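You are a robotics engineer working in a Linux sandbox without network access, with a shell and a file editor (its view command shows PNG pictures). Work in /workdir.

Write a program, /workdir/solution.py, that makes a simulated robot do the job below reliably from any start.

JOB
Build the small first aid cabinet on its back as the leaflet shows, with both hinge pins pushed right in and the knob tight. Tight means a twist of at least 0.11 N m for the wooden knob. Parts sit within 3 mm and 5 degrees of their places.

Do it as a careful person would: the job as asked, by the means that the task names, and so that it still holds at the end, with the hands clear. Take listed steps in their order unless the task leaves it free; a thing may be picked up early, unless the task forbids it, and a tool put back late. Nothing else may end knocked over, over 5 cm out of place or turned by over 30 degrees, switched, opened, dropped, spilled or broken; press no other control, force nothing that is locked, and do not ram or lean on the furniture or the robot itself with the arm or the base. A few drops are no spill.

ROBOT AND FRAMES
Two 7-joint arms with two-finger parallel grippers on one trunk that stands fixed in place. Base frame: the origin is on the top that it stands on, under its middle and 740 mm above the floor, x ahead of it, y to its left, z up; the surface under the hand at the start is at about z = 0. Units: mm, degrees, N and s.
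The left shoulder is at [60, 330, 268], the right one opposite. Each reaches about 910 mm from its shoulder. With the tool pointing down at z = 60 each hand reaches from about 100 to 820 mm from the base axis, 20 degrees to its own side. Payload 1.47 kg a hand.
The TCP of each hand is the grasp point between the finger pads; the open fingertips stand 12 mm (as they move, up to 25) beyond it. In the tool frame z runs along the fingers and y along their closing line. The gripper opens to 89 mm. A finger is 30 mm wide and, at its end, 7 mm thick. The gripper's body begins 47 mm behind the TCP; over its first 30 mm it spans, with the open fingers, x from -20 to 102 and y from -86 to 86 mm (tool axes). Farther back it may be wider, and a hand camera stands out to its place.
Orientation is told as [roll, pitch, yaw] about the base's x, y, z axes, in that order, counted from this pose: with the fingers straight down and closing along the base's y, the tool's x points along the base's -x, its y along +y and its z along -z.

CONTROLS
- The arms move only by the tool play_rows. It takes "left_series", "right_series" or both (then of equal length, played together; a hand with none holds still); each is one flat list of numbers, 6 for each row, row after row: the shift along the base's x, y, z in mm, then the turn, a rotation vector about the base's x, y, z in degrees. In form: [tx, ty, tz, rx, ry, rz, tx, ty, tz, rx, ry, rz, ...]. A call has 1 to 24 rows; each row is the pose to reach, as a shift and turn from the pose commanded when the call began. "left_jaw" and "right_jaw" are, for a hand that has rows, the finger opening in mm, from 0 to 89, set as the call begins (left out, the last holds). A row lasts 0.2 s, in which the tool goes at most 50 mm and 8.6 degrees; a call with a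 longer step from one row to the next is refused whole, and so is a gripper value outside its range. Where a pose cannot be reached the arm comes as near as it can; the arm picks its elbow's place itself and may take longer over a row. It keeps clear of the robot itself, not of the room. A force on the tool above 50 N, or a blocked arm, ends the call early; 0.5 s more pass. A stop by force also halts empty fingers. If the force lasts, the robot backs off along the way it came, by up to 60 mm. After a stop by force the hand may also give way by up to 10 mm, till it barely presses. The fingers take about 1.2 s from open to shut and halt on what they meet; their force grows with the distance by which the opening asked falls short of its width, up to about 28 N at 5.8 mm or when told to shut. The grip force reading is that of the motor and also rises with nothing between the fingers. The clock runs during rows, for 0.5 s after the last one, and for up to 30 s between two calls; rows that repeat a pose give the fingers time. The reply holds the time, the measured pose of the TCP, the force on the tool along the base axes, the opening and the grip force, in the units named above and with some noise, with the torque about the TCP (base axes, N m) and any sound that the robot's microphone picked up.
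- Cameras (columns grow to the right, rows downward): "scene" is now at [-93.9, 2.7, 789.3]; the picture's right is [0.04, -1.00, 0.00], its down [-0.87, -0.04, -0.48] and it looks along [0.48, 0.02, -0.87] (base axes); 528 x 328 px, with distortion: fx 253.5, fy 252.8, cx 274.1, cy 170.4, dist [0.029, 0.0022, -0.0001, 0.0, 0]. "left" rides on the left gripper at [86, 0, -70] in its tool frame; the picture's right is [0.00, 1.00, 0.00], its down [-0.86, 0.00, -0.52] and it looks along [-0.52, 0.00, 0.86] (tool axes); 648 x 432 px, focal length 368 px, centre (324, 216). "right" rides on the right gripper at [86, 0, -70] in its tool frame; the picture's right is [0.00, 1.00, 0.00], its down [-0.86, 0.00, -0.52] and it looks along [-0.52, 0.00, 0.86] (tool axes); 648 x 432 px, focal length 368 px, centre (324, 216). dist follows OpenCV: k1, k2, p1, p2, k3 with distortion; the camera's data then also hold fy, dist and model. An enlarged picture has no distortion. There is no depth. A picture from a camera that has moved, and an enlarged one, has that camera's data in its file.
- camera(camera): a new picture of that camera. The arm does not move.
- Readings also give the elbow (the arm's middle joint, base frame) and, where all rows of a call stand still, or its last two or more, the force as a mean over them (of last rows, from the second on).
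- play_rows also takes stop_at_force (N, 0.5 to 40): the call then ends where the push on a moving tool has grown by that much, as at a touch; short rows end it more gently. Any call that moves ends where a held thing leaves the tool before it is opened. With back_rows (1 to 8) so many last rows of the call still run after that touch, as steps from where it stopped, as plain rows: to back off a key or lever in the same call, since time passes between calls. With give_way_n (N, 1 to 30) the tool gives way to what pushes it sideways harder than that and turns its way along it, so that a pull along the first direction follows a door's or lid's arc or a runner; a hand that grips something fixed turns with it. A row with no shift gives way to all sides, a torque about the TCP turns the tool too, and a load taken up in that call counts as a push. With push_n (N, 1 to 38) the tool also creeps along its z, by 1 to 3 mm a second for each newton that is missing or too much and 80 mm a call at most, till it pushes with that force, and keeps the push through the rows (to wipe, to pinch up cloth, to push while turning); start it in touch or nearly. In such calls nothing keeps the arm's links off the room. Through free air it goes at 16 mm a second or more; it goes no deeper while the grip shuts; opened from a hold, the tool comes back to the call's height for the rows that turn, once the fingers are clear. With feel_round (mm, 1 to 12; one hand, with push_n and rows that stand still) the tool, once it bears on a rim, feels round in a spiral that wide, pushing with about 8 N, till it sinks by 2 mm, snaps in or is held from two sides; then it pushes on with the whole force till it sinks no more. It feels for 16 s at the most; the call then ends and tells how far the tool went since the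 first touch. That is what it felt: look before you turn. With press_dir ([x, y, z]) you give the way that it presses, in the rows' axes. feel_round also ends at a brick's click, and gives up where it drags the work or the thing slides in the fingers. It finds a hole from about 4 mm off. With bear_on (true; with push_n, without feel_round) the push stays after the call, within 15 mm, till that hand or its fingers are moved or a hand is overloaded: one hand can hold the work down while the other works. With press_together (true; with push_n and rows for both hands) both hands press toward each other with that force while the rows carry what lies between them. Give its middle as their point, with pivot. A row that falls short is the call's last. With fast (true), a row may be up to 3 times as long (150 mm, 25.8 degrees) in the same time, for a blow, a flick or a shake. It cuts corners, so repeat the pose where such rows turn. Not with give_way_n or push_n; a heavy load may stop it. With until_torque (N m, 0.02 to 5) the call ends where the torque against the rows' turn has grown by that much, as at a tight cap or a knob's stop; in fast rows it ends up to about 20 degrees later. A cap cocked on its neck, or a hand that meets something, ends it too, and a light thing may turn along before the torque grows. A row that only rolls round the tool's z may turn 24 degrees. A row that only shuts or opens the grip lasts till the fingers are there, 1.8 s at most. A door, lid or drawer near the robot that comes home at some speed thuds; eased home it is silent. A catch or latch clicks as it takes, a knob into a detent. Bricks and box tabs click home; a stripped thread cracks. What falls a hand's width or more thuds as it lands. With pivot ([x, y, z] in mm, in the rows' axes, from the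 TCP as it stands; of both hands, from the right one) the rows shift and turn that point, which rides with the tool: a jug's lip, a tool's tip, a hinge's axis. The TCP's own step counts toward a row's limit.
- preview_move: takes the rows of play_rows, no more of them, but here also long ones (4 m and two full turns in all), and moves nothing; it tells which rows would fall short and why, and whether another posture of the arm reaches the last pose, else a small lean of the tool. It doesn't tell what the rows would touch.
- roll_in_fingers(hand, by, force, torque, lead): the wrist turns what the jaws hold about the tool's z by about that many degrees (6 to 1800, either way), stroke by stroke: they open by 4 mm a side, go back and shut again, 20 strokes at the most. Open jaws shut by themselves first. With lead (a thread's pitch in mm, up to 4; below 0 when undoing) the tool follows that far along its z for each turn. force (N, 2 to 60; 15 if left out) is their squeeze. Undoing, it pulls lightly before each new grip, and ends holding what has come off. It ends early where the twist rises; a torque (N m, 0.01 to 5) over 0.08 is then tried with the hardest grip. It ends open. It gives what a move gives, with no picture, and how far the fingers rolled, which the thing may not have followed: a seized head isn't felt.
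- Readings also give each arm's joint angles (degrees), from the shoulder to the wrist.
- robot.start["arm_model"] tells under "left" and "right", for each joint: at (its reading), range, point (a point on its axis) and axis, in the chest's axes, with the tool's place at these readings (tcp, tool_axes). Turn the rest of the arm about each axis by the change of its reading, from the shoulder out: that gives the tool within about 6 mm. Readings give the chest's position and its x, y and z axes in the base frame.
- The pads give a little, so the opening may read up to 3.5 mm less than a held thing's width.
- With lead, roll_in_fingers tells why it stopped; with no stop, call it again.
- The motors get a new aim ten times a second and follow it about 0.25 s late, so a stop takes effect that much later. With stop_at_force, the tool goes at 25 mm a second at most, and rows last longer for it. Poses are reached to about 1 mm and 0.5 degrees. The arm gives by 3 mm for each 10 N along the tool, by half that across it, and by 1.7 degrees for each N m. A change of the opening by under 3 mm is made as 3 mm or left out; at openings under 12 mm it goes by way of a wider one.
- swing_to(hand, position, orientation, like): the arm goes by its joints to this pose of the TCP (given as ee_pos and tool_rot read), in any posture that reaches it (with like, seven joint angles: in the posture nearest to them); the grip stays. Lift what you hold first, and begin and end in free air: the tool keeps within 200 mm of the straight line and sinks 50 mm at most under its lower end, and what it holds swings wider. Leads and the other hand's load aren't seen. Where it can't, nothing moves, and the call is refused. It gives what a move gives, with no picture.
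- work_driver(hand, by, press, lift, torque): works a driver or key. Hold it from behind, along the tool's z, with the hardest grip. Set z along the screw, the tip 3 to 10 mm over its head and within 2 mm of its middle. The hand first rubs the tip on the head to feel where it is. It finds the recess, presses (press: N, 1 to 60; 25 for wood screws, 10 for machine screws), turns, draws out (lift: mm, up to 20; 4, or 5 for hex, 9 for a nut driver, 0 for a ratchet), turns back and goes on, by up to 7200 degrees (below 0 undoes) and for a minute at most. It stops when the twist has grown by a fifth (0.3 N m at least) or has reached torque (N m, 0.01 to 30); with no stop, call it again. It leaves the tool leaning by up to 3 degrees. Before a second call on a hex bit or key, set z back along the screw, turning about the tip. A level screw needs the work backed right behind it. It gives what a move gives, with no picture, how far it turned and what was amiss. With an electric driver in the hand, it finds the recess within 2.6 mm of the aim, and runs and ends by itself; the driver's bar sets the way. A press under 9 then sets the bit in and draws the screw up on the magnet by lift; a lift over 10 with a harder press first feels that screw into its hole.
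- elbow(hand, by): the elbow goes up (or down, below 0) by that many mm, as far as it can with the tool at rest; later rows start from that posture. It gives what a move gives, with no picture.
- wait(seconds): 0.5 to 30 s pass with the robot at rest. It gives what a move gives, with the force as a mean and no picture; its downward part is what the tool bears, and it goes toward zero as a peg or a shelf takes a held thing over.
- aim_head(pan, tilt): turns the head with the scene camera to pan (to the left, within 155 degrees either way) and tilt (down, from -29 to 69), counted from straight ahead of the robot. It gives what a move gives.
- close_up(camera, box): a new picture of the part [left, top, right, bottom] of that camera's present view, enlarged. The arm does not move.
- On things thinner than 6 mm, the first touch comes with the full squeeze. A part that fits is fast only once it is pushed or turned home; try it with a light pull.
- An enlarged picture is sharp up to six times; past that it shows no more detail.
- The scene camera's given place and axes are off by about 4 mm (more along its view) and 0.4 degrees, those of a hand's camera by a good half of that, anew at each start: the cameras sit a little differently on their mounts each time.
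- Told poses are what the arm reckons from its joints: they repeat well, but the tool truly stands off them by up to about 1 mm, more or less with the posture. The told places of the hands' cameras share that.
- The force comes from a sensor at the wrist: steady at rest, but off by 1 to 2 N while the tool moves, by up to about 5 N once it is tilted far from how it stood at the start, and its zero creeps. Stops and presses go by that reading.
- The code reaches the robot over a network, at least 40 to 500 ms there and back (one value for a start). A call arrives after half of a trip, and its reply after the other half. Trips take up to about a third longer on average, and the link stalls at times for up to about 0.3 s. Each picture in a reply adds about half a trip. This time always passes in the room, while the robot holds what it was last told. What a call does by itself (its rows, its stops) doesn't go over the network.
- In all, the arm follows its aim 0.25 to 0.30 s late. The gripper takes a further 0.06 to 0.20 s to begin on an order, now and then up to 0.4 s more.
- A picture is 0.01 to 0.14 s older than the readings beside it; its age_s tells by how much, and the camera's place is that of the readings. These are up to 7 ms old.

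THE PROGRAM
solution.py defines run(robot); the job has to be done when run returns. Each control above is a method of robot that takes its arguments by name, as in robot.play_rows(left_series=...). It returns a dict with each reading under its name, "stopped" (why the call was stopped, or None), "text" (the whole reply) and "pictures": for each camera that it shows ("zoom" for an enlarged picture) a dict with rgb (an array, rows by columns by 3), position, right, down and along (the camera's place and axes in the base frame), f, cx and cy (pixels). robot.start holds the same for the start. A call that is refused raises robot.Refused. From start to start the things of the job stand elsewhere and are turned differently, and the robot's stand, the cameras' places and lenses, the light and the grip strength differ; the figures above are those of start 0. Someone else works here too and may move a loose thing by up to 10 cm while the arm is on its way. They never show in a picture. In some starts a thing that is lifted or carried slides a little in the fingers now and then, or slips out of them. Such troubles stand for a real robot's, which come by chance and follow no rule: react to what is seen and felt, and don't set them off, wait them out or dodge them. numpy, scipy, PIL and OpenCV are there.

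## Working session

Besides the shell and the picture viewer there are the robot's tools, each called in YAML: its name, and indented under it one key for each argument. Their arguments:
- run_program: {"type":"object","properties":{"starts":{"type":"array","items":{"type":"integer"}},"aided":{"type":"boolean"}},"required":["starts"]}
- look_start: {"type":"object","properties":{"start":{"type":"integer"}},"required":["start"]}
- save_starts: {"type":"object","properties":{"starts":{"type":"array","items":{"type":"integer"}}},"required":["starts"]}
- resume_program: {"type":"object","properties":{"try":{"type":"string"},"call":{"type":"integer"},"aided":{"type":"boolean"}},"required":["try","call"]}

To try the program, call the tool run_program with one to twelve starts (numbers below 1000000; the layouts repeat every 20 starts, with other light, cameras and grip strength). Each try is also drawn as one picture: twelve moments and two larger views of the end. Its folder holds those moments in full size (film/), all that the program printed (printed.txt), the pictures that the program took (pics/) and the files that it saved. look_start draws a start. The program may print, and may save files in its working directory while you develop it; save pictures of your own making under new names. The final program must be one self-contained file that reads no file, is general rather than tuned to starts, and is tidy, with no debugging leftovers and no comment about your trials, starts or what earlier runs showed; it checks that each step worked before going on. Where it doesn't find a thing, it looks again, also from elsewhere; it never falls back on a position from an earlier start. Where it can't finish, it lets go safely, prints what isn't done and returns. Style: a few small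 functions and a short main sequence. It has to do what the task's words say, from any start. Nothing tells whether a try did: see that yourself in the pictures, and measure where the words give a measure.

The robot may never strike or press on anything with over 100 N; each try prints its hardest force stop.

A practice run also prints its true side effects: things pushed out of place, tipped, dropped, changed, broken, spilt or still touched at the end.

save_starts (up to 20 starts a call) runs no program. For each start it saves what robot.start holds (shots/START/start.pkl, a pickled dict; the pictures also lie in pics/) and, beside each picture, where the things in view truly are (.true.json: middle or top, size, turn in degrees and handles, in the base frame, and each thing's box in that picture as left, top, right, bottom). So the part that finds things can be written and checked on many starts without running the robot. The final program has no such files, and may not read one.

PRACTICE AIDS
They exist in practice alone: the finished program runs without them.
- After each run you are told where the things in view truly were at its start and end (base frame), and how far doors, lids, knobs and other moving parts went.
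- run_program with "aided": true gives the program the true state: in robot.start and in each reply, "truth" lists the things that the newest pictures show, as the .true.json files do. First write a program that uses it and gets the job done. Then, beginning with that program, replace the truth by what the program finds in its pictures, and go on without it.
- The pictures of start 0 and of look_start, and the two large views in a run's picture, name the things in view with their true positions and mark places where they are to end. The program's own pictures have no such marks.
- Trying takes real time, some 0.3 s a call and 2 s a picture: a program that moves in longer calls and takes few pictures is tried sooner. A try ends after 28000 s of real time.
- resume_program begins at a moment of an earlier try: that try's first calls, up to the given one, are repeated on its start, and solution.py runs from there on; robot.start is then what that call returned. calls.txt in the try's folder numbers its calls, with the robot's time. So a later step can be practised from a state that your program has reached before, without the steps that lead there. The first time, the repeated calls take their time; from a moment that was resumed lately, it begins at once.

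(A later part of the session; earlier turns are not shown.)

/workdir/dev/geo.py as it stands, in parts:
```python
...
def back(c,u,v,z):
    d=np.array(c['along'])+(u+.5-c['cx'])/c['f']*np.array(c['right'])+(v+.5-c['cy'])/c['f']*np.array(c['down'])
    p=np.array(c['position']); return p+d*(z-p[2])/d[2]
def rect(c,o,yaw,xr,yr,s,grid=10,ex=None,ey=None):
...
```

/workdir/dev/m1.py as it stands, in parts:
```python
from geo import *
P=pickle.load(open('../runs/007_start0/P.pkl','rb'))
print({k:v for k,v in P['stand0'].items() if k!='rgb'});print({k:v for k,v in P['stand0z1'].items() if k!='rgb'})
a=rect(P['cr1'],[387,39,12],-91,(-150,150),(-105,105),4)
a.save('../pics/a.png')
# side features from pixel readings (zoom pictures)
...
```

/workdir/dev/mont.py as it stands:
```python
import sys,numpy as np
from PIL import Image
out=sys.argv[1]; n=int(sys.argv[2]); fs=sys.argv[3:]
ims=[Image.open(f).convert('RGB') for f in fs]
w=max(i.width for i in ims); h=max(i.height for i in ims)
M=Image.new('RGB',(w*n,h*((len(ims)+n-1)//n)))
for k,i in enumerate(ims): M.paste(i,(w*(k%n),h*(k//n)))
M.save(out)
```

```bash
cd /workdir; python3 -c "
import pickle,numpy as np
L=pickle.load(open('runs/009_start0/log.pkl','rb'))
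for t,c,p,r,q in [l for l in L if l[0][0]!='T']+sorted([l for l in L if l[0][0]=='T'],key=lambda l:l[0]): print(t,np.round(c[[0,1,2,5]],2),np.round(np.array(p)-[390,40,120],1),r)
"
```

```text
x [0.25 0.   0.   0.  ] [0.1 0.7 0.8] [-0.2, 0.1, 179.8]
x [0.5 0.  0.  0. ] [1.2 0.6 0.4] [-0.2, 0.1, 179.8]
x [0.75 0.   0.   0.  ] [1.1 0.5 0.4] [-0.2, 0.1, 179.8]
x [1. 0. 0. 0.] [1.1 0.5 0.4] [-0.2, 0.1, 179.8]
x [1.25 0.   0.   0.  ] [1.1 0.5 0.4] [-0.2, 0.1, 179.8]
x [1.5 0.  0.  0. ] [1.1 0.5 0.4] [-0.2, 0.1, 179.8]
x [1.75 0.   0.   0.  ] [2.2 0.7 0.6] [-0.2, 0.1, 179.8]
x [2. 0. 0. 0.] [2.1 0.6 0.6] [-0.2, 0.1, 179.8]
x [2.25 0.   0.   0.  ] [2.1 0.7 0.6] [-0.2, 0.1, 179.8]
x [2.5 0.  0.  0. ] [2.1 0.6 0.6] [-0.2, 0.1, 179.8]
x [2.75 0.   0.   0.  ] [2.1 0.6 0.6] [-0.2, 0.1, 179.8]
x [3. 0. 0. 0.] [3.1 0.5 0.5] [-0.2, 0.1, 179.8]
x [3.25 0.   0.   0.  ] [3.  0.5 0.5] [-0.2, 0.1, 179.8]
x [3.5 0.  0.  0. ] [3.  0.5 0.5] [-0.2, 0.1, 179.8]
x [3.75 0.   0.   0.  ] [3.  0.5 0.5] [-0.2, 0.1, 179.8]
x [4. 0. 0. 0.] [3.  0.5 0.5] [-0.2, 0.1, 179.8]
x [4.25 0.   0.   0.  ] [4.3 0.7 0.5] [-0.2, 0.1, 179.8]
x [4.5 0.  0.  0. ] [4.2 0.7 0.5] [-0.2, 0.1, 179.8]
x [4.75 0.   0.   0.  ] [4.2 0.7 0.5] [-0.2, 0.1, 179.8]
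x [5. 0. 0. 0.] [4.2 0.7 0.5] [-0.2, 0.1, 179.8]
x [5.25 0.   0.   0.  ] [4.2 0.7 0.5] [-0.2, 0.1, 179.8]
x [5.5 0.  0.  0. ] [5.2 0.8 0.4] [-0.2, 0.0, 179.8]
x [5.75 0.   0.   0.  ] [5.1 0.8 0.4] [-0.2, 0.1, 179.8]
x [6. 0. 0. 0.] [5.1 0.8 0.4] [-0.2, 0.1, 179.8]
xb [5.75 0.   0.   0.  ] [5.1 0.8 0.4] [-0.2, 0.1, 179.8]
xb [5.5 0.  0.  0. ] [5.1 0.8 0.4] [-0.2, 0.1, 179.8]
xb [5.25 0.   0.   0.  ] [5.1 0.8 0.4] [-0.2, 0.1, 179.8]
xb [5. 0. 0. 0.] [3.9 0.8 0.4] [-0.2, 0.1, 179.8]
xb [4.75 0.   0.   0.  ] [3.9 0.8 0.4] [-0.2, 0.1, 179.8]
xb [4.5 0.  0.  0. ] [3.9 0.8 0.4] [-0.2, 0.1, 179.8]
xb [4.25 0.   0.   0.  ] [3.9 0.8 0.4] [-0.2, 0.1, 179.8]
xb [4. 0. 0. 0.] [3.9 0.8 0.4] [-0.2, 0.1, 179.8]
xb [3.75 0.   0.   0.  ] [3.  0.7 0.6] [-0.2, 0.1, 179.8]
xb [3.5 0.  0.  0. ] [3.  0.7 0.5] [-0.2, 0.1, 179.8]
xb [3.25 0.   0.   0.  ] [3.  0.7 0.5] [-0.2, 0.1, 179.8]
xb [3. 0. 0. 0.] [3.  0.7 0.5] [-0.2, 0.1, 179.8]
xb [2.75 0.   0.   0.  ] [3.1 0.7 0.5] [-0.2, 0.1, 179.8]
xb [2.5 0.  0.  0. ] [1.9 0.5 0.2] [-0.2, 0.1, 179.8]
xb [2.25 0.   0.   0.  ] [2.  0.5 0.2] [-0.2, 0.1, 179.8]
xb [2. 0. 0. 0.] [1.9 0.5 0.2] [-0.2, 0.1, 179.8]
xb [1.75 0.   0.   0.  ] [1.9 0.5 0.2] [-0.2, 0.1, 179.8]
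xb [1.5 0.  0.  0. ] [2.  0.5 0.2] [-0.2, 0.1, 179.8]
xb [1.25 0.   0.   0.  ] [1.  0.8 0.5] [-0.2, 0.1, 179.8]
xb [1. 0. 0. 0.] [1.  0.8 0.5] [-0.2, 0.1, 179.8]
xb [0.75 0.   0.   0.  ] [1.  0.8 0.5] [-0.2, 0.1, 179.8]
xb [0.5 0.  0.  0. ] [1.  0.8 0.5] [-0.2, 0.1, 179.8]
xb [0.25 0.   0.   0.  ] [1.  0.8 0.5] [-0.2, 0.1, 179.8]
xb [0. 0. 0. 0.] [-0.1  0.5  0.3] [-0.2, 0.1, 179.8]
y [0.   0.25 0.   0.  ] [0.  0.5 0.3] [-0.2, 0.1, 179.8]
y [0.  0.5 0.  0. ] [0.  0.5 0.3] [-0.2, 0.1, 179.8]
y [0.   0.75 0.   0.  ] [0.  0.6 0.3] [-0.2, 0.1, 179.8]
y [0. 1. 0. 0.] [0.2 1.6 0.3] [-0.2, 0.1, 179.8]
y [0.   1.25 0.   0.  ] [0.2 1.5 0.3] [-0.2, 0.1, 179.8]
y [0.  1.5 0.  0. ] [0.2 1.5 0.3] [-0.2, 0.1, 179.8]
y [0.   1.75 0.   0.  ] [0.2 1.5 0.3] [-0.2, 0.1, 179.8]
y [0. 2. 0. 0.] [0.2 1.5 0.3] [-0.2, 0.1, 179.8]
y [0.   2.25 0.   0.  ] [-0.1  2.8  0.1] [-0.2, 0.1, 179.8]
y [0.  2.5 0.  0. ] [-0.1  2.7  0.1] [-0.2, 0.1, 179.8]
y [0.   2.75 0.   0.  ] [-0.1  2.6  0.1] [-0.2, 0.1, 179.8]
y [0. 3. 0. 0.] [-0.2  2.7  0.1] [-0.2, 0.1, 179.8]
y [0.   3.25 0.   0.  ] [-0.1  2.7  0.1] [-0.2, 0.1, 179.8]
y [0.  3.5 0.  0. ] [-0.4  3.5  0.2] [-0.2, 0.0, 179.8]
y [0.   3.75 0.   0.  ] [-0.4  3.3  0.3] [-0.2, 0.1, 179.8]
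y [0. 4. 0. 0.] [-0.4  3.3  0.3] [-0.2, 0.1, 179.8]
z [0.   4.   0.25 0.  ] [-0.4  3.3  0.3] [-0.2, 0.1, 179.8]
z [0.  4.  0.5 0. ] [-0.2  3.2  1.8] [-0.2, 0.1, 179.8]
z [0.   4.   0.75 0.  ] [-0.3  3.2  1.6] [-0.2, 0.1, 179.8]
z [0. 4. 1. 0.] [-0.3  3.2  1.7] [-0.2, 0.1, 179.8]
z [0.   4.   1.25 0.  ] [-0.3  3.2  1.7] [-0.2, 0.1, 179.8]
z [0.  4.  1.5 0. ] [-0.3  3.2  1.7] [-0.2, 0.1, 179.8]
z [0.   4.   1.75 0.  ] [-0.1  3.2  2.3] [-0.2, 0.1, 179.8]
z [0. 4. 2. 0.] [-0.2  3.2  2.2] [-0.2, 0.1, 179.8]
z [0.   4.   2.25 0.  ] [-0.2  3.2  2.2] [-0.2, 0.1, 179.8]
z [0.  4.  2.5 0. ] [-0.2  3.2  2.2] [-0.2, 0.1, 179.8]
z [0.   4.   2.75 0.  ] [-0.2  3.2  2.2] [-0.2, 0.1, 179.8]
z [0. 4. 3. 0.] [0.  3.3 3.5] [-0.2, 0.1, 179.8]
z [0.   4.   3.25 0.  ] [0.  3.4 3.4] [-0.2, 0.1, 179.8]
z [0.  4.  3.5 0. ] [0.  3.3 3.4] [-0.2, 0.1, 179.8]
z [0.   4.   3.75 0.  ] [-0.1  3.3  3.4] [-0.2, 0.1, 179.8]
z [0. 4. 4. 0.] [-0.3  3.5  3.8] [-0.2, 0.0, 179.8]
xs [0.25 4.   4.   0.  ] [0.  3.  4.2] [-0.2, 0.1, 179.8]
xs [0.5 4.  4.  0. ] [1.1 3.3 4. ] [-0.2, 0.1, 179.8]
xs [0.75 4.   4.   0.  ] [1.  3.3 4. ] [-0.2, 0.1, 179.8]
xs [1. 4. 4. 0.] [1.  3.3 4. ] [-0.2, 0.1, 179.8]
xs [1.25 4.   4.   0.  ] [1.1 3.3 4. ] [-0.2, 0.1, 179.8]
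xs [1.5 4.  4.  0. ] [1.1 3.3 4. ] [-0.2, 0.1, 179.8]
xs [1.75 4.   4.   0.  ] [1.9 3.3 4.2] [-0.2, 0.1, 179.8]
xs [2. 4. 4. 0.] [1.7 3.2 4.2] [-0.2, 0.1, 179.8]
xs [2.25 4.   4.   0.  ] [1.8 3.2 4.2] [-0.2, 0.1, 179.8]
xs [2.5 4.  4.  0. ] [1.8 3.2 4.2] [-0.2, 0.1, 179.8]
xs [2.75 4.   4.   0.  ] [1.8 3.3 4.2] [-0.2, 0.1, 179.8]
xs [3. 4. 4. 0.] [3.1 3.4 4.3] [-0.2, 0.1, 179.8]
yaws [3.  4.  4.  0.1] [3.  3.4 4.3] [-0.2, 0.1, 179.8]
yaws [3.  4.  4.  0.2] [3.  3.4 4.3] [-0.2, 0.1, 179.8]
yaws [3.  4.  4.  0.3] [3.  3.4 4.3] [-0.2, 0.1, 179.8]
yaws [3.  4.  4.  0.4] [3.  3.4 4.2] [-0.2, 0.1, -179.7]
yaws [3.  4.  4.  0.5] [3.  3.4 4.2] [-0.2, 0.1, -179.7]
yaws [3.  4.  4.  0.6] [3.  3.4 4.2] [-0.2, 0.1, -179.7]
yaws [3.  4.  4.  0.7] [3.  3.4 4.2] [-0.2, 0.1, -179.7]
yaws [3.  4.  4.  0.8] [3.  3.4 4.2] [-0.2, 0.1, -179.7]
yaws [3.  4.  4.  0.9] [3.  3.4 4.2] [-0.2, 0.1, -179.2]
yaws [3. 4. 4. 1.] [3.  3.4 4.2] [-0.2, 0.1, -179.2]
yaws [3.  4.  4.  1.1] [3.  3.4 4.2] [-0.2, 0.1, -179.2]
yaws [3.  4.  4.  1.2] [3.  3.4 4.2] [-0.2, 0.1, -179.2]
xg [3.25 4.   4.   1.2 ] [3.  3.4 4.2] [-0.2, 0.1, -179.2]
xg [3.5 4.  4.  1.2] [3.  3.4 4.2] [-0.2, 0.1, -179.2]
xg [3.75 4.   4.   1.2 ] [3.  3.4 4.2] [-0.2, 0.1, -179.2]
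xg [4.  4.  4.  1.2] [3.  3.4 4.2] [-0.2, 0.1, -179.2]
xg [4.25 4.   4.   1.2 ] [4.3 3.2 4. ] [-0.2, 0.1, -179.2]
xg [4.5 4.  4.  1.2] [4.2 3.2 4. ] [-0.2, 0.1, -179.2]
xg [4.75 4.   4.   1.2 ] [4.2 3.2 4. ] [-0.2, 0.1, -179.2]
xg [5.  4.  4.  1.2] [4.2 3.2 4. ] [-0.2, 0.1, -179.2]
T0 [5.82 2.62 1.25 1.2 ] [5.1 2.2 1.1] [-0.2, 0.1, -179.2]
T0 [5.82 2.62 1.25 1.2 ] [4.7 2.1 1.8] [-0.2, 0.1, -179.2]
T0 [5.82 2.62 1.25 1.2 ] [4.6 2.6 1. ] [-0.2, 0.1, -179.2]
T1 [2.1  5.88 6.48 1.2 ] [1.3 5.7 6.7] [-0.2, 0.1, -179.2]
T1 [2.1  5.88 6.48 1.2 ] [1.4 5.6 6.6] [-0.2, 0.1, -179.2]
T1 [2.1  5.88 6.48 1.2 ] [1.1 5.8 6.3] [-0.2, 0.1, -179.2]
T2 [5.64 5.38 4.26 1.2 ] [4.9 5.5 4.4] [-0.2, 0.1, -179.2]
T2 [5.64 5.38 4.26 1.2 ] [5.  4.5 4.3] [-0.2, 0.1, -179.2]
T2 [5.64 5.38 4.26 1.2 ] [5.1 5.  4.2] [-0.2, 0.1, -179.2]
T3 [7.61 5.9  1.02 1.2 ] [7.  5.5 1.1] [-0.2, 0.1, -179.2]
T3 [7.61 5.9  1.02 1.2 ] [7.1 5.1 0.8] [-0.2, 0.1, -179.2]
T3 [7.61 5.9  1.02 1.2 ] [6.9 5.5 0.9] [-0.2, 0.1, -179.2]
T4 [7.14 1.2  5.38 1.2 ] [6.3 1.4 5.5] [-0.2, 0.1, -179.2]
T4 [7.14 1.2  5.38 1.2 ] [6.  1.1 5.1] [-0.2, 0.1, -179.2]
T4 [7.14 1.2  5.38 1.2 ] [6.  0.6 4.9] [-0.2, 0.0, -179.2]
T5 [3.05 6.18 4.25 1.2 ] [2.7 6.5 3.8] [-0.2, 0.1, -179.2]
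T5 [3.05 6.18 4.25 1.2 ] [1.8 5.8 4.1] [-0.2, 0.1, -179.2]
T5 [3.05 6.18 4.25 1.2 ] [2.1 5.6 4.2] [-0.2, 0.1, -179.2]
T6 [3.8  3.54 1.17 1.2 ] [2.9 3.5 1. ] [-0.2, 0.0, -179.2]
T6 [3.8  3.54 1.17 1.2 ] [3.2 3.6 1. ] [-0.2, 0.1, -179.2]
T6 [3.8  3.54 1.17 1.2 ] [3.1 3.7 1.2] [-0.2, 0.1, -179.2]
T7 [2.75 5.02 4.88 1.2 ] [1.9 4.2 4.4] [-0.2, 0.1, -179.2]
T7 [2.75 5.02 4.88 1.2 ] [1.6 4.7 5.1] [-0.2, 0.1, -179.2]
T7 [2.75 5.02 4.88 1.2 ] [2.2 4.7 4.4] [-0.2, 0.1, -179.2]
```

```bash
cd /workdir; cat > dev/p0_head.py <<'E'
"""Builds the first aid cabinet of the leaflet, lying on its back.

Every part is found by fitting its outline to pictures of the hand cameras. A pose is a 4 x 4
matrix in mm. A part's origin is the middle of its top face, with x along its length and z up.
"""
import itertools

import cv2
import numpy as np
from scipy.spatial.transform import Rotation


class Trouble(Exception):
    """A step did not work."""


# ---------------------------------------------------------------- poses

def pose(x=0.0, y=0.0, z=0.0, yaw=0.0, pitch=0.0, roll=0.0):
    T = np.eye(4)
    T[:3, :3] = Rotation.from_euler("xyz", [roll, pitch, yaw], degrees=True).as_matrix()
    T[:3, 3] = x, y, z
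    return T


def nudge(step):
    """The pose for a shift and a rotation vector in degrees."""
    T = pose(*step[:3])
    T[:3, :3] = Rotation.from_rotvec(step[3:], degrees=True).as_matrix()
    return T


def as_step(T):
    return np.r_[T[:3, 3], Rotation.from_matrix(T[:3, :3]).as_rotvec(degrees=True)]


def inv(T):
    return np.linalg.inv(T)


def apply(T, points):
    return np.asarray(points, float) @ T[:3, :3].T + T[:3, 3]


def yaw_of(T):
    return np.degrees(np.arctan2(T[1, 0], T[0, 0]))


def wrap(angle):
    return (angle + 180) % 360 - 180


def unit(v):
    return v / np.maximum(np.linalg.norm(v, axis=-1, keepdims=True), 1e-9)

E
cat > dev/p1_shapes.py <<'E'

# ---------------------------------------------------------------- shapes of the parts

# Weights of red, green and blue under which a material is brighter than what is around it.
PALE, RED, GREEN, BRASS = (0.5, 0.5, 0), (1.5, -1.5, 0), (-1, 1, 0), (0.7, 0, -0.7)


def edge(a, b, out, tint, gap=4.0):
    """Rows of [point, tangent, outward direction, tint] along a straight edge."""
    a, b = np.array(a, float), np.array(b, float)
    count = max(2, round(np.linalg.norm(b - a) / gap))
    points = a + (b - a) * ((np.arange(count) + 1) / (count + 1))[:, None]
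    return np.c_[points, np.tile(np.r_[unit(b - a), out, tint], (count, 1))]


def outline(corners, z=0.0, tint=PALE, gap=4.0):
    """The rim of a level face, anticlockwise round the material."""
    corners = np.c_[corners, np.full(len(corners), z)]
    return np.vstack([edge(a, b, np.cross(unit(b - a), (0, 0, 1)), tint, gap)
                      for a, b in zip(corners, np.roll(corners, -1, 0))])


def rectangle(length, width, x=0.0, y=0.0):
    return [(x + i * length / 2, y + j * width / 2) for i, j in ((-1, -1), (1, -1), (1, 1), (-1, 1))]


def block(length, width, top, foot, x=0.0, y=0.0):
    return [(x - length / 2, y - width / 2, foot), (x + length / 2, y + width / 2, top)]


class Shape:
    """What shows of a part (fixed edges, and contours that depend on the eye) and what it hides."""

    def __init__(self, edges, blocks, contour=None):
        self.edges = np.vstack(edges) if edges else np.zeros((0, 12))
        self.blocks, self.contour = np.array(blocks, float), contour

    def seen_from(self, eye):
        return self.edges if self.contour is None else np.vstack([self.edges, *self.contour(eye)])


def board(length, thick, height, cuts=(), cut_width=13, cut_depth=5, extra=()):
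    """A board on edge, with grooves or notches at the given places in its +y face."""
    corners = rectangle(length, thick)
    for x in sorted(cuts, reverse=True):
        a, b, c, d = rectangle(cut_width, cut_depth, x, (thick - cut_depth) / 2)
        corners[-1:-1] = c, b, a, d
    return Shape([outline(corners, gap=3)], [block(length, thick, 0, -height), *extra])


END_X, SHELF_X, RAIL_X, SIDE_Y = (-126, 126), (-42, 42), (-100, -16, 68), 83
GROOVES = END_X + SHELF_X
MORTISES = [rectangle(41, 13, x, y)[::-1] for x in (-85, 85) for y in (-SIDE_Y, SIDE_Y)]

PANEL = Shape([outline(c) for c in [rectangle(280, 190), *MORTISES]], [block(280, 190, 0, -12)])
HINGE_SIDE = board(280, 12, 66, GROOVES + RAIL_X, extra=[block(18, 14, 12, -18, x, -13) for x in (-131, 131)])
PLAIN_SIDE = board(280, 12, 66, GROOVES + tuple(-x for x in RAIL_X))
END_BOARD = board(163, 12, 66)
SHELF = board(163, 12, 58, [0], 10, 4)
DIVIDER = board(79, 9, 50)

E
cat > dev/p2_vision.py <<'E'

# ---------------------------------------------------------------- seeing

class Picture:
    """A picture with its camera's pose, and the (pose, blocks) of the fingers in front of it."""

    def __init__(self, data, camera, screens=()):
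        self.rgb = data["rgb"].astype(np.float32)
        self.f, self.centre = data["f"], np.array([data["cx"], data["cy"]]) - 0.5
        self.camera, self.screens = camera, list(screens)

    def project(self, points):
        p = apply(inv(self.camera), points)
        return self.centre + self.f * p[..., :2] / np.maximum(p[..., 2:], 1)

    def colours(self, uv):
        return cv2.remap(self.rgb, uv.astype(np.float32), None, cv2.INTER_LINEAR, borderMode=cv2.BORDER_REPLICATE)

    def shows(self, points, screens=()):
        """Which of the points are in the picture and behind none of the blocks."""
        uv = self.project(points)
        clear = np.all((uv > 3) & (uv < np.array(self.rgb.shape[1::-1]) - 4), axis=1)
        for T, blocks in [*self.screens, *screens]:
            eye = apply(inv(T), self.camera[:3, 3])
            rays = apply(inv(T), points) - eye + 1e-9
            ends = (blocks - eye)[:, :, None] / rays
            enter, leave = ends.min(1).max(2), ends.max(1).min(2)
            clear &= ~np.any((enter < leave) & (leave > 0) & (enter < 1 - 1.5 / np.linalg.norm(rays, axis=1)), axis=0)
        return clear


def match_edges(pic, shape, T, reach, screens):
    """For the shape's edge points in view: the point, the outward normal in the picture,
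    the pixels by which the edge truly lies farther out, and its contrast."""
    rows = shape.seen_from(apply(inv(T), pic.camera[:3, 3]))
    rows = rows[pic.shows(apply(T, rows[:, :3]), [(T, shape.blocks), *screens])]
    if not len(rows):
        return np.zeros((0, 3)), np.zeros((0, 2)), np.zeros(0), np.zeros(0)
    points = apply(T, rows[:, :3])
    uv = pic.project(points)
    along, out = (pic.project(apply(T, rows[:, :3] + rows[:, k:k + 3])) - uv for k in (3, 6))
    normal = unit(along)[:, ::-1] * (1, -1)
    normal *= np.where(np.sum(normal * out, 1) < 0, -1, 1)[:, None]
    width = np.clip(reach * pic.f / np.linalg.norm(points - pic.camera[:3, 3], axis=1), 2, 30)
    steps = np.arange(-width.max() - 3, width.max() + 3, 0.5)
    lines = uv[:, None] + steps[:, None] * normal[:, None]
    profile = sum(np.einsum("nsc,nc->ns", pic.colours(lines + k * along[:, None]), rows[:, 9:])
                  for k in (-0.8, -0.4, 0, 0.4, 0.8)) / 5
    drop = -cv2.GaussianBlur(np.gradient(profile, axis=1), (0, 1), 1.5) * 7
    peak = (drop[:, 1:-1] >= drop[:, :-2]) & (drop[:, 1:-1] > drop[:, 2:]) & (abs(steps[1:-1]) < width[:, None] + 0.5)
    merit = np.where(peak, drop[:, 1:-1], 0) * np.exp(-0.5 * (steps[1:-1] / width[:, None]) ** 2)
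    i, k = np.arange(len(rows)), merit.argmax(1) + 1
    before, top, after = drop[i, k - 1], drop[i, k], drop[i, k + 1]
    offset = steps[k] + 0.25 * np.clip((after - before) / np.maximum(2 * top - before - after, 1e-6), -1, 1)
    return points, normal, offset, np.where(merit.max(1) > 0, top, 0)


def edge_slopes(pic, points, normal, frame):
    """How each edge point moves along its normal when the frame that carries it is nudged."""
    p = apply(inv(pic.camera), points)
    grad = np.c_[normal, -np.sum(normal * p[:, :2], 1) / p[:, 2]] * pic.f / p[:, 2:]
    grad = grad @ pic.camera[:3, :3].T @ frame[:3, :3]
    return np.c_[grad, np.radians(np.cross(apply(inv(frame), points), grad))]


def edge_weights(offset, contrast, slack):
    return np.clip((contrast - 5) / 25, 0, 1) / (1 + (offset / slack) ** 2) ** 2


def fit(shape, guess, pics, spread, screens=(), reach=6.0):
    """The pose near the guess that suits the pictures best, and the share of edge points that
    agree with it. spread is how far the guess may be off along and about its six axes."""
    T, bleed = guess, 0.0
    prior = np.diag(1 / np.r_[spread, 0.3] ** 2)
    for now in np.geomspace(reach, 0.5, 9):
        H, g = prior.copy(), -prior @ np.r_[as_step(inv(guess) @ T), bleed]
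        seen = agree = 0
        for pic in pics:
            points, normal, offset, contrast = match_edges(pic, shape, T, now, screens)
            scale = pic.f / np.linalg.norm(points - pic.camera[:3, 3], axis=1)
            J = np.c_[edge_slopes(pic, points, normal, T), np.ones(len(points))]
            w = edge_weights(offset - bleed, contrast, np.maximum(0.8 * now * scale, 0.8))
            H += J.T @ (J * w[:, None])
            g += J.T @ (w * (offset - bleed))
            seen += len(points)
            agree += np.sum((abs(offset - bleed) < np.maximum(0.5 * scale, 1)) & (contrast > 8))
        step = np.linalg.solve(H, g)
        T, bleed = T @ nudge(step[:6]), bleed + step[6]
    return T, agree / max(seen, 20)

E
cat > dev/off.py <<'E'
import sys,pickle,glob,json
import numpy as np
from PIL import Image, ImageDraw
import os
HERE=os.path.dirname(os.path.abspath(__file__))
for f in sorted(glob.glob(HERE+'/p[0-9]_*.py')): exec(compile(open(f).read(),f,'exec'))
np.set_printoptions(precision=2,suppress=True,linewidth=170)
def campose(d):
    T=np.eye(4); M=np.c_[d['right'],d['down'],d['along']]; T[:3,:3]=Rotation.from_matrix(M).as_matrix(); T[:3,3]=d['position']; return T
def overlay(pic,shape,T,screens=(),k=2,im=None):
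    if im is None: im=Image.fromarray(pic.rgb.astype(np.uint8)).resize((pic.rgb.shape[1]*k,pic.rgb.shape[0]*k),Image.BICUBIC)
    d=ImageDraw.Draw(im)
    P,n,o,c=match_edges(pic,shape,T,.5,screens)
    if len(P):
        for (u,v),oo,cc in zip((pic.project(P)+.5)*k,o,c):
            d.ellipse([u-1.5,v-1.5,u+1.5,v+1.5],fill='cyan' if abs(oo)<1 and cc>8 else 'red')
    return im
def xyy(T): return np.r_[T[:3,3],Rotation.from_matrix(T[:3,:3]).as_euler('xyz',degrees=True)]
E
cat > dev/c1.py <<'E'
from off import *
P=pickle.load(open('../runs/007_start0/P.pkl','rb'))
for h in 'rl':
    pics=[]
    for i in range(6):
        d=P[f'c{h}{i}']; tool=pose(*d['ee'],*d['rot'][::-1])
        pic=Picture(d,campose(d),[(tool,np.array([block(34,50,70,-14,0,y) for y in (-68,68)]))]); pics.append(pic)
        pic.told=pic.camera.copy()
        T,s=fit(PANEL,pose(387,39,12,-91),[pic],[10,10,10,3,3,3],reach=6)
        print(h,i,xyy(T),round(s,2), xyy(inv(tool)@pic.camera))
    for shared_pics in [pics,pics[:4],pics[1:5]]:
        T=pose(387,39,12,-91); M=np.eye(4); bleed=0
        prior=np.diag(1/np.r_[10,10,1,.1,.1,3, 3,3,3,.5,.5,.5,.3]**2)
        for now in np.geomspace(6,.7,10):
            H=prior.copy(); g=-prior@np.r_[as_step(inv(pose(387,39,12,-91))@T),as_step(M),bleed]; rr=[]
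            for pic in shared_pics:
                pic.camera=pic.told@M
                p,n,o,c=match_edges(pic,PANEL,T,now,[])
                J=np.c_[edge_slopes(pic,p,n,T),-edge_slopes(pic,p,n,pic.camera),np.ones(len(p))]
                w=edge_weights(o-bleed,c,max(now,1)); H+=J.T@(J*w[:,None]); g+=J.T@(w*(o-bleed)); rr.append(np.sqrt(np.sum(w*(o-bleed)**2)/w.sum()))
            s=np.linalg.solve(H,g); T=T@nudge(s[:6]); M=M@nudge(s[6:12]); bleed+=s[12]
        print('panel',xyy(T),'mount',as_step(M),'bleed',round(bleed,2),np.array(rr))
    for pic in pics:
        pic.camera=pic.told@M
        print('   ',xyy(fit(PANEL,T,[pic],[10,10,10,3,3,3],reach=2)[0]),xyy(fit(PANEL,T,[pic],[10,10,.3,.05,.05,3],reach=2)[0]))
    pickle.dump(M,open(f'M{h}.pkl','wb'))
overlay(pics[4],PANEL,T).save('../pics/a.png')
E
cd dev; python3 c1.py
```

```text
r 0 [388.69  39.93   9.78   0.28  -0.08 -91.48] 1.0 [-85.36  -0.64  68.99 148.81  -0.11  89.88]
r 1 [389.72  36.92  10.06   0.01  -0.04 -91.47] 1.0 [-85.04  -0.22  69.9  148.82  -0.11  89.99]
r 2 [386.97  35.86   9.91  -0.08   0.05 -91.47] 1.0 [-85.61   0.9   69.9  148.97   0.05  89.99]
r 3 [385.57  38.08  10.06   0.     0.06 -91.47] 1.0 [-86.08   0.13  69.41 148.86   0.06  89.94]
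r 4 [388.4   35.69  10.59  -0.07   0.08 -91.56] 1.0 [-85.34   0.85  69.99 148.95  -0.01  89.83]
r 5 [390.13  38.88   9.76   0.17  -0.09 -91.46] 1.0 [-84.8   -0.29  70.07 148.83  -0.1   89.91]
panel [387.9   37.93  11.55   0.02  -0.03 -92.13] mount [-1.07  0.46 -1.9   0.19 -0.15  0.64] bleed 0.51 [0.16 0.17 0.17 0.2  0.16 0.14]
panel [387.93  37.88  12.6    0.02  -0.03 -91.76] mount [-1.25  0.47 -2.92  0.14 -0.1   0.28] bleed 0.5 [0.16 0.16 0.17 0.15]
panel [387.93  37.94  11.6    0.02  -0.03 -91.89] mount [-1.52  0.09 -1.88  0.13 -0.06  0.41] bleed 0.51 [0.14 0.21 0.18 0.15]
    [387.73  38.07  11.51   0.14  -0.07 -91.89] [387.76  38.04  11.56   0.03  -0.03 -91.89]
    [387.86  37.81  11.8    0.02   0.09 -91.88] [387.87  37.89  11.72   0.02  -0.01 -91.88]
    [388.    37.67  11.59   0.04   0.   -91.88] [388.01  37.69  11.59   0.03  -0.02 -91.88]
    [387.87  38.23  11.5   -0.    -0.11 -91.87] [387.87  38.18  11.51   0.02  -0.05 -91.88]
    [387.96  37.97  11.85   0.16   0.07 -91.93] [387.96  37.99  11.67   0.03  -0.   -91.92]
    [388.2   38.08  11.64   0.04  -0.05 -91.87] [388.21  38.06  11.62   0.02  -0.03 -91.87]
l 0 [388.74  38.03   9.89   0.37  -0.03 -91.55] 1.0 [-84.72   0.49  70.66 148.79  -0.06  89.91]
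l 1 [390.02  38.95  10.14   0.19   0.02 -91.55] 1.0 [-85.76  -1.04  70.57 148.81   0.01  89.94]
l 2 [388.56  40.     9.57  -0.06   0.03 -91.57] 1.0 [-86.18  -0.53  69.48 148.93  -0.    89.91]
l 3 [387.8   38.42  10.15   0.15  -0.02 -91.56] 1.0 [-85.92   1.03  70.48 148.91  -0.07  89.89]
l 4 [389.43  40.6    9.99   0.04   0.05 -91.54] 1.0 [-85.98  -1.38  70.25 148.89   0.06  89.95]
l 5 [389.65  38.67   9.72   0.25   0.09 -91.54] 1.0 [-84.71  -0.33  71.19 148.81   0.    89.94]
panel [388.9   38.98  11.88   0.12  -0.02 -91.82] mount [ 2.04  1.2  -2.07  0.17 -0.16  0.24] bleed 0.38 [0.25 0.22 0.2  0.18 0.16 0.22]
panel [388.91  38.99  12.86   0.12   0.   -91.38] mount [ 1.05  0.59 -2.9   0.02  0.   -0.18] bleed 0.37 [0.16 0.17 0.21 0.12]
panel [388.97  38.87  11.87   0.08  -0.   -92.07] mount [ 2.5   0.31 -2.02  0.02 -0.24  0.46] bleed 0.4 [0.19 0.2  0.12 0.13]
    [388.54  39.1   11.91   0.35  -0.19 -92.05] [388.63  38.95  11.94   0.09  -0.02 -92.03]
    [388.81  38.76  12.17   0.35   0.   -92.05] [388.93  38.75  12.08   0.09   0.   -92.04]
    [388.89  38.78  11.57  -0.04   0.15 -92.08] [388.88  38.91  11.69   0.06   0.02 -92.07]
    [389.01  38.93  12.05   0.13   0.   -92.09] [389.03  38.91  11.98   0.08  -0.   -92.09]
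    [389.    38.94  11.76   0.01  -0.01 -92.06] [389.    38.94  11.83   0.07  -0.01 -92.07]
    [389.2   39.33  11.74   0.41  -0.09 -92.  ] [389.32  39.26  11.81   0.08  -0.   -92.  ]
```

```bash
cd /workdir/dev; cat > c2.py <<'E'
from off import *
import geo
P=pickle.load(open('../runs/007_start0/P.pkl','rb'))
for gam in [1,1.5,2.2,3]:
  for h in 'rl':
    d=dict(P[f'c{h}1']); d['rgb']=255*(d['rgb']/255.)**gam
    pic=Picture(d,campose(d))
    T,s=fit(PANEL,pose(387,39,12,-91),[pic],[10,10,10,3,3,3],reach=6)
    p,n,o,c=match_edges(pic,PANEL,T,1,[])
    print(gam,h,xyy(T),np.median(o),np.std(o[abs(o)<1.2]))
M=pickle.load(open('Mr.pkl','rb'))
def cal(d):
    T=campose(d)@M; d=dict(d); d['position']=T[:3,3]; d['right'],d['down'],d['along']=T[:3,:3].T; return d
geo.rect(cal(P['door0']),[360,-238,29.6],180,(-150,150),(-110,105),4).save('../pics/a.png')
def L(k,u,v,z): q=geo.back(cal(P[k]),u,v,z)-[360,-238,0]; return np.round(-q[:2],1)
print('door corner',L('door0z0',1079-648,284,29.6),'plate',[L('door0z0',u-648,v,31.) for u,v in [(895,384),(985,384),(899,235),(988,235)]], L('door0z0',940-648,222,24))
geo.rect(cal(P['door0z2']),[360,-238,41.6],180,(-50,50),(-38,38),8).save('../pics/b1.png')
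geo.rect(cal(P['door0z3']),[360,-238,41.6],180,(-50,50),(30,106),8).save('../pics/b2.png')
P5=pickle.load(open('../runs/005_start0/P.pkl','rb'))
geo.rect(cal(P5['pinsz']),[247,-405,12.6],-84,(-50,50),(-60,16),8).save('../pics/b3.png')
geo.rect(cal(P['door1z0']),[481,-238,0],0,(70,120),(0,38),16,grid=5,ex=np.array([0,1.,0]),ey=np.array([0,0,1.])).save('../pics/b4.png')
E
python3 c2.py; cd ../pics; python3 ../dev/mont.py b.png 2 b1.png b2.png b3.png b4.png
```

```text
1 r [389.72  36.92  10.06   0.01  -0.04 -91.47] 0.46907758108317565 0.10685092588388594
1 l [390.02  38.95  10.14   0.19   0.02 -91.55] 0.36606420146949326 0.12413640124779397
1.5 r [389.7   36.93  10.12   0.02  -0.04 -91.46] 0.3161692856640207 0.10975770547322221
1.5 l [390.01  38.95  10.19   0.2    0.02 -91.55] 0.2449956696945702 0.1265334300622813
2.2 r [389.69  36.94  10.17   0.03  -0.03 -91.46] 0.11728016376742681 0.11320145346476564
2.2 l [390.    38.96  10.24   0.21   0.01 -91.55] 0.10489428616112556 0.1297916626077104
3 r [389.69  36.95  10.19   0.03  -0.03 -91.46] -0.047601571289555306 0.11952102973461862
3 l [389.99  38.97  10.25   0.21   0.01 -91.55] -0.005989495225260495 0.13385658725711655
door corner [-141.3  -79.8] plate [array([-104.3,  -60.3]), array([-122.4,  -60.1]), array([-104.6,  -89.5]), array([-122.3,  -89.3])] [-115.4  -93.6]
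```

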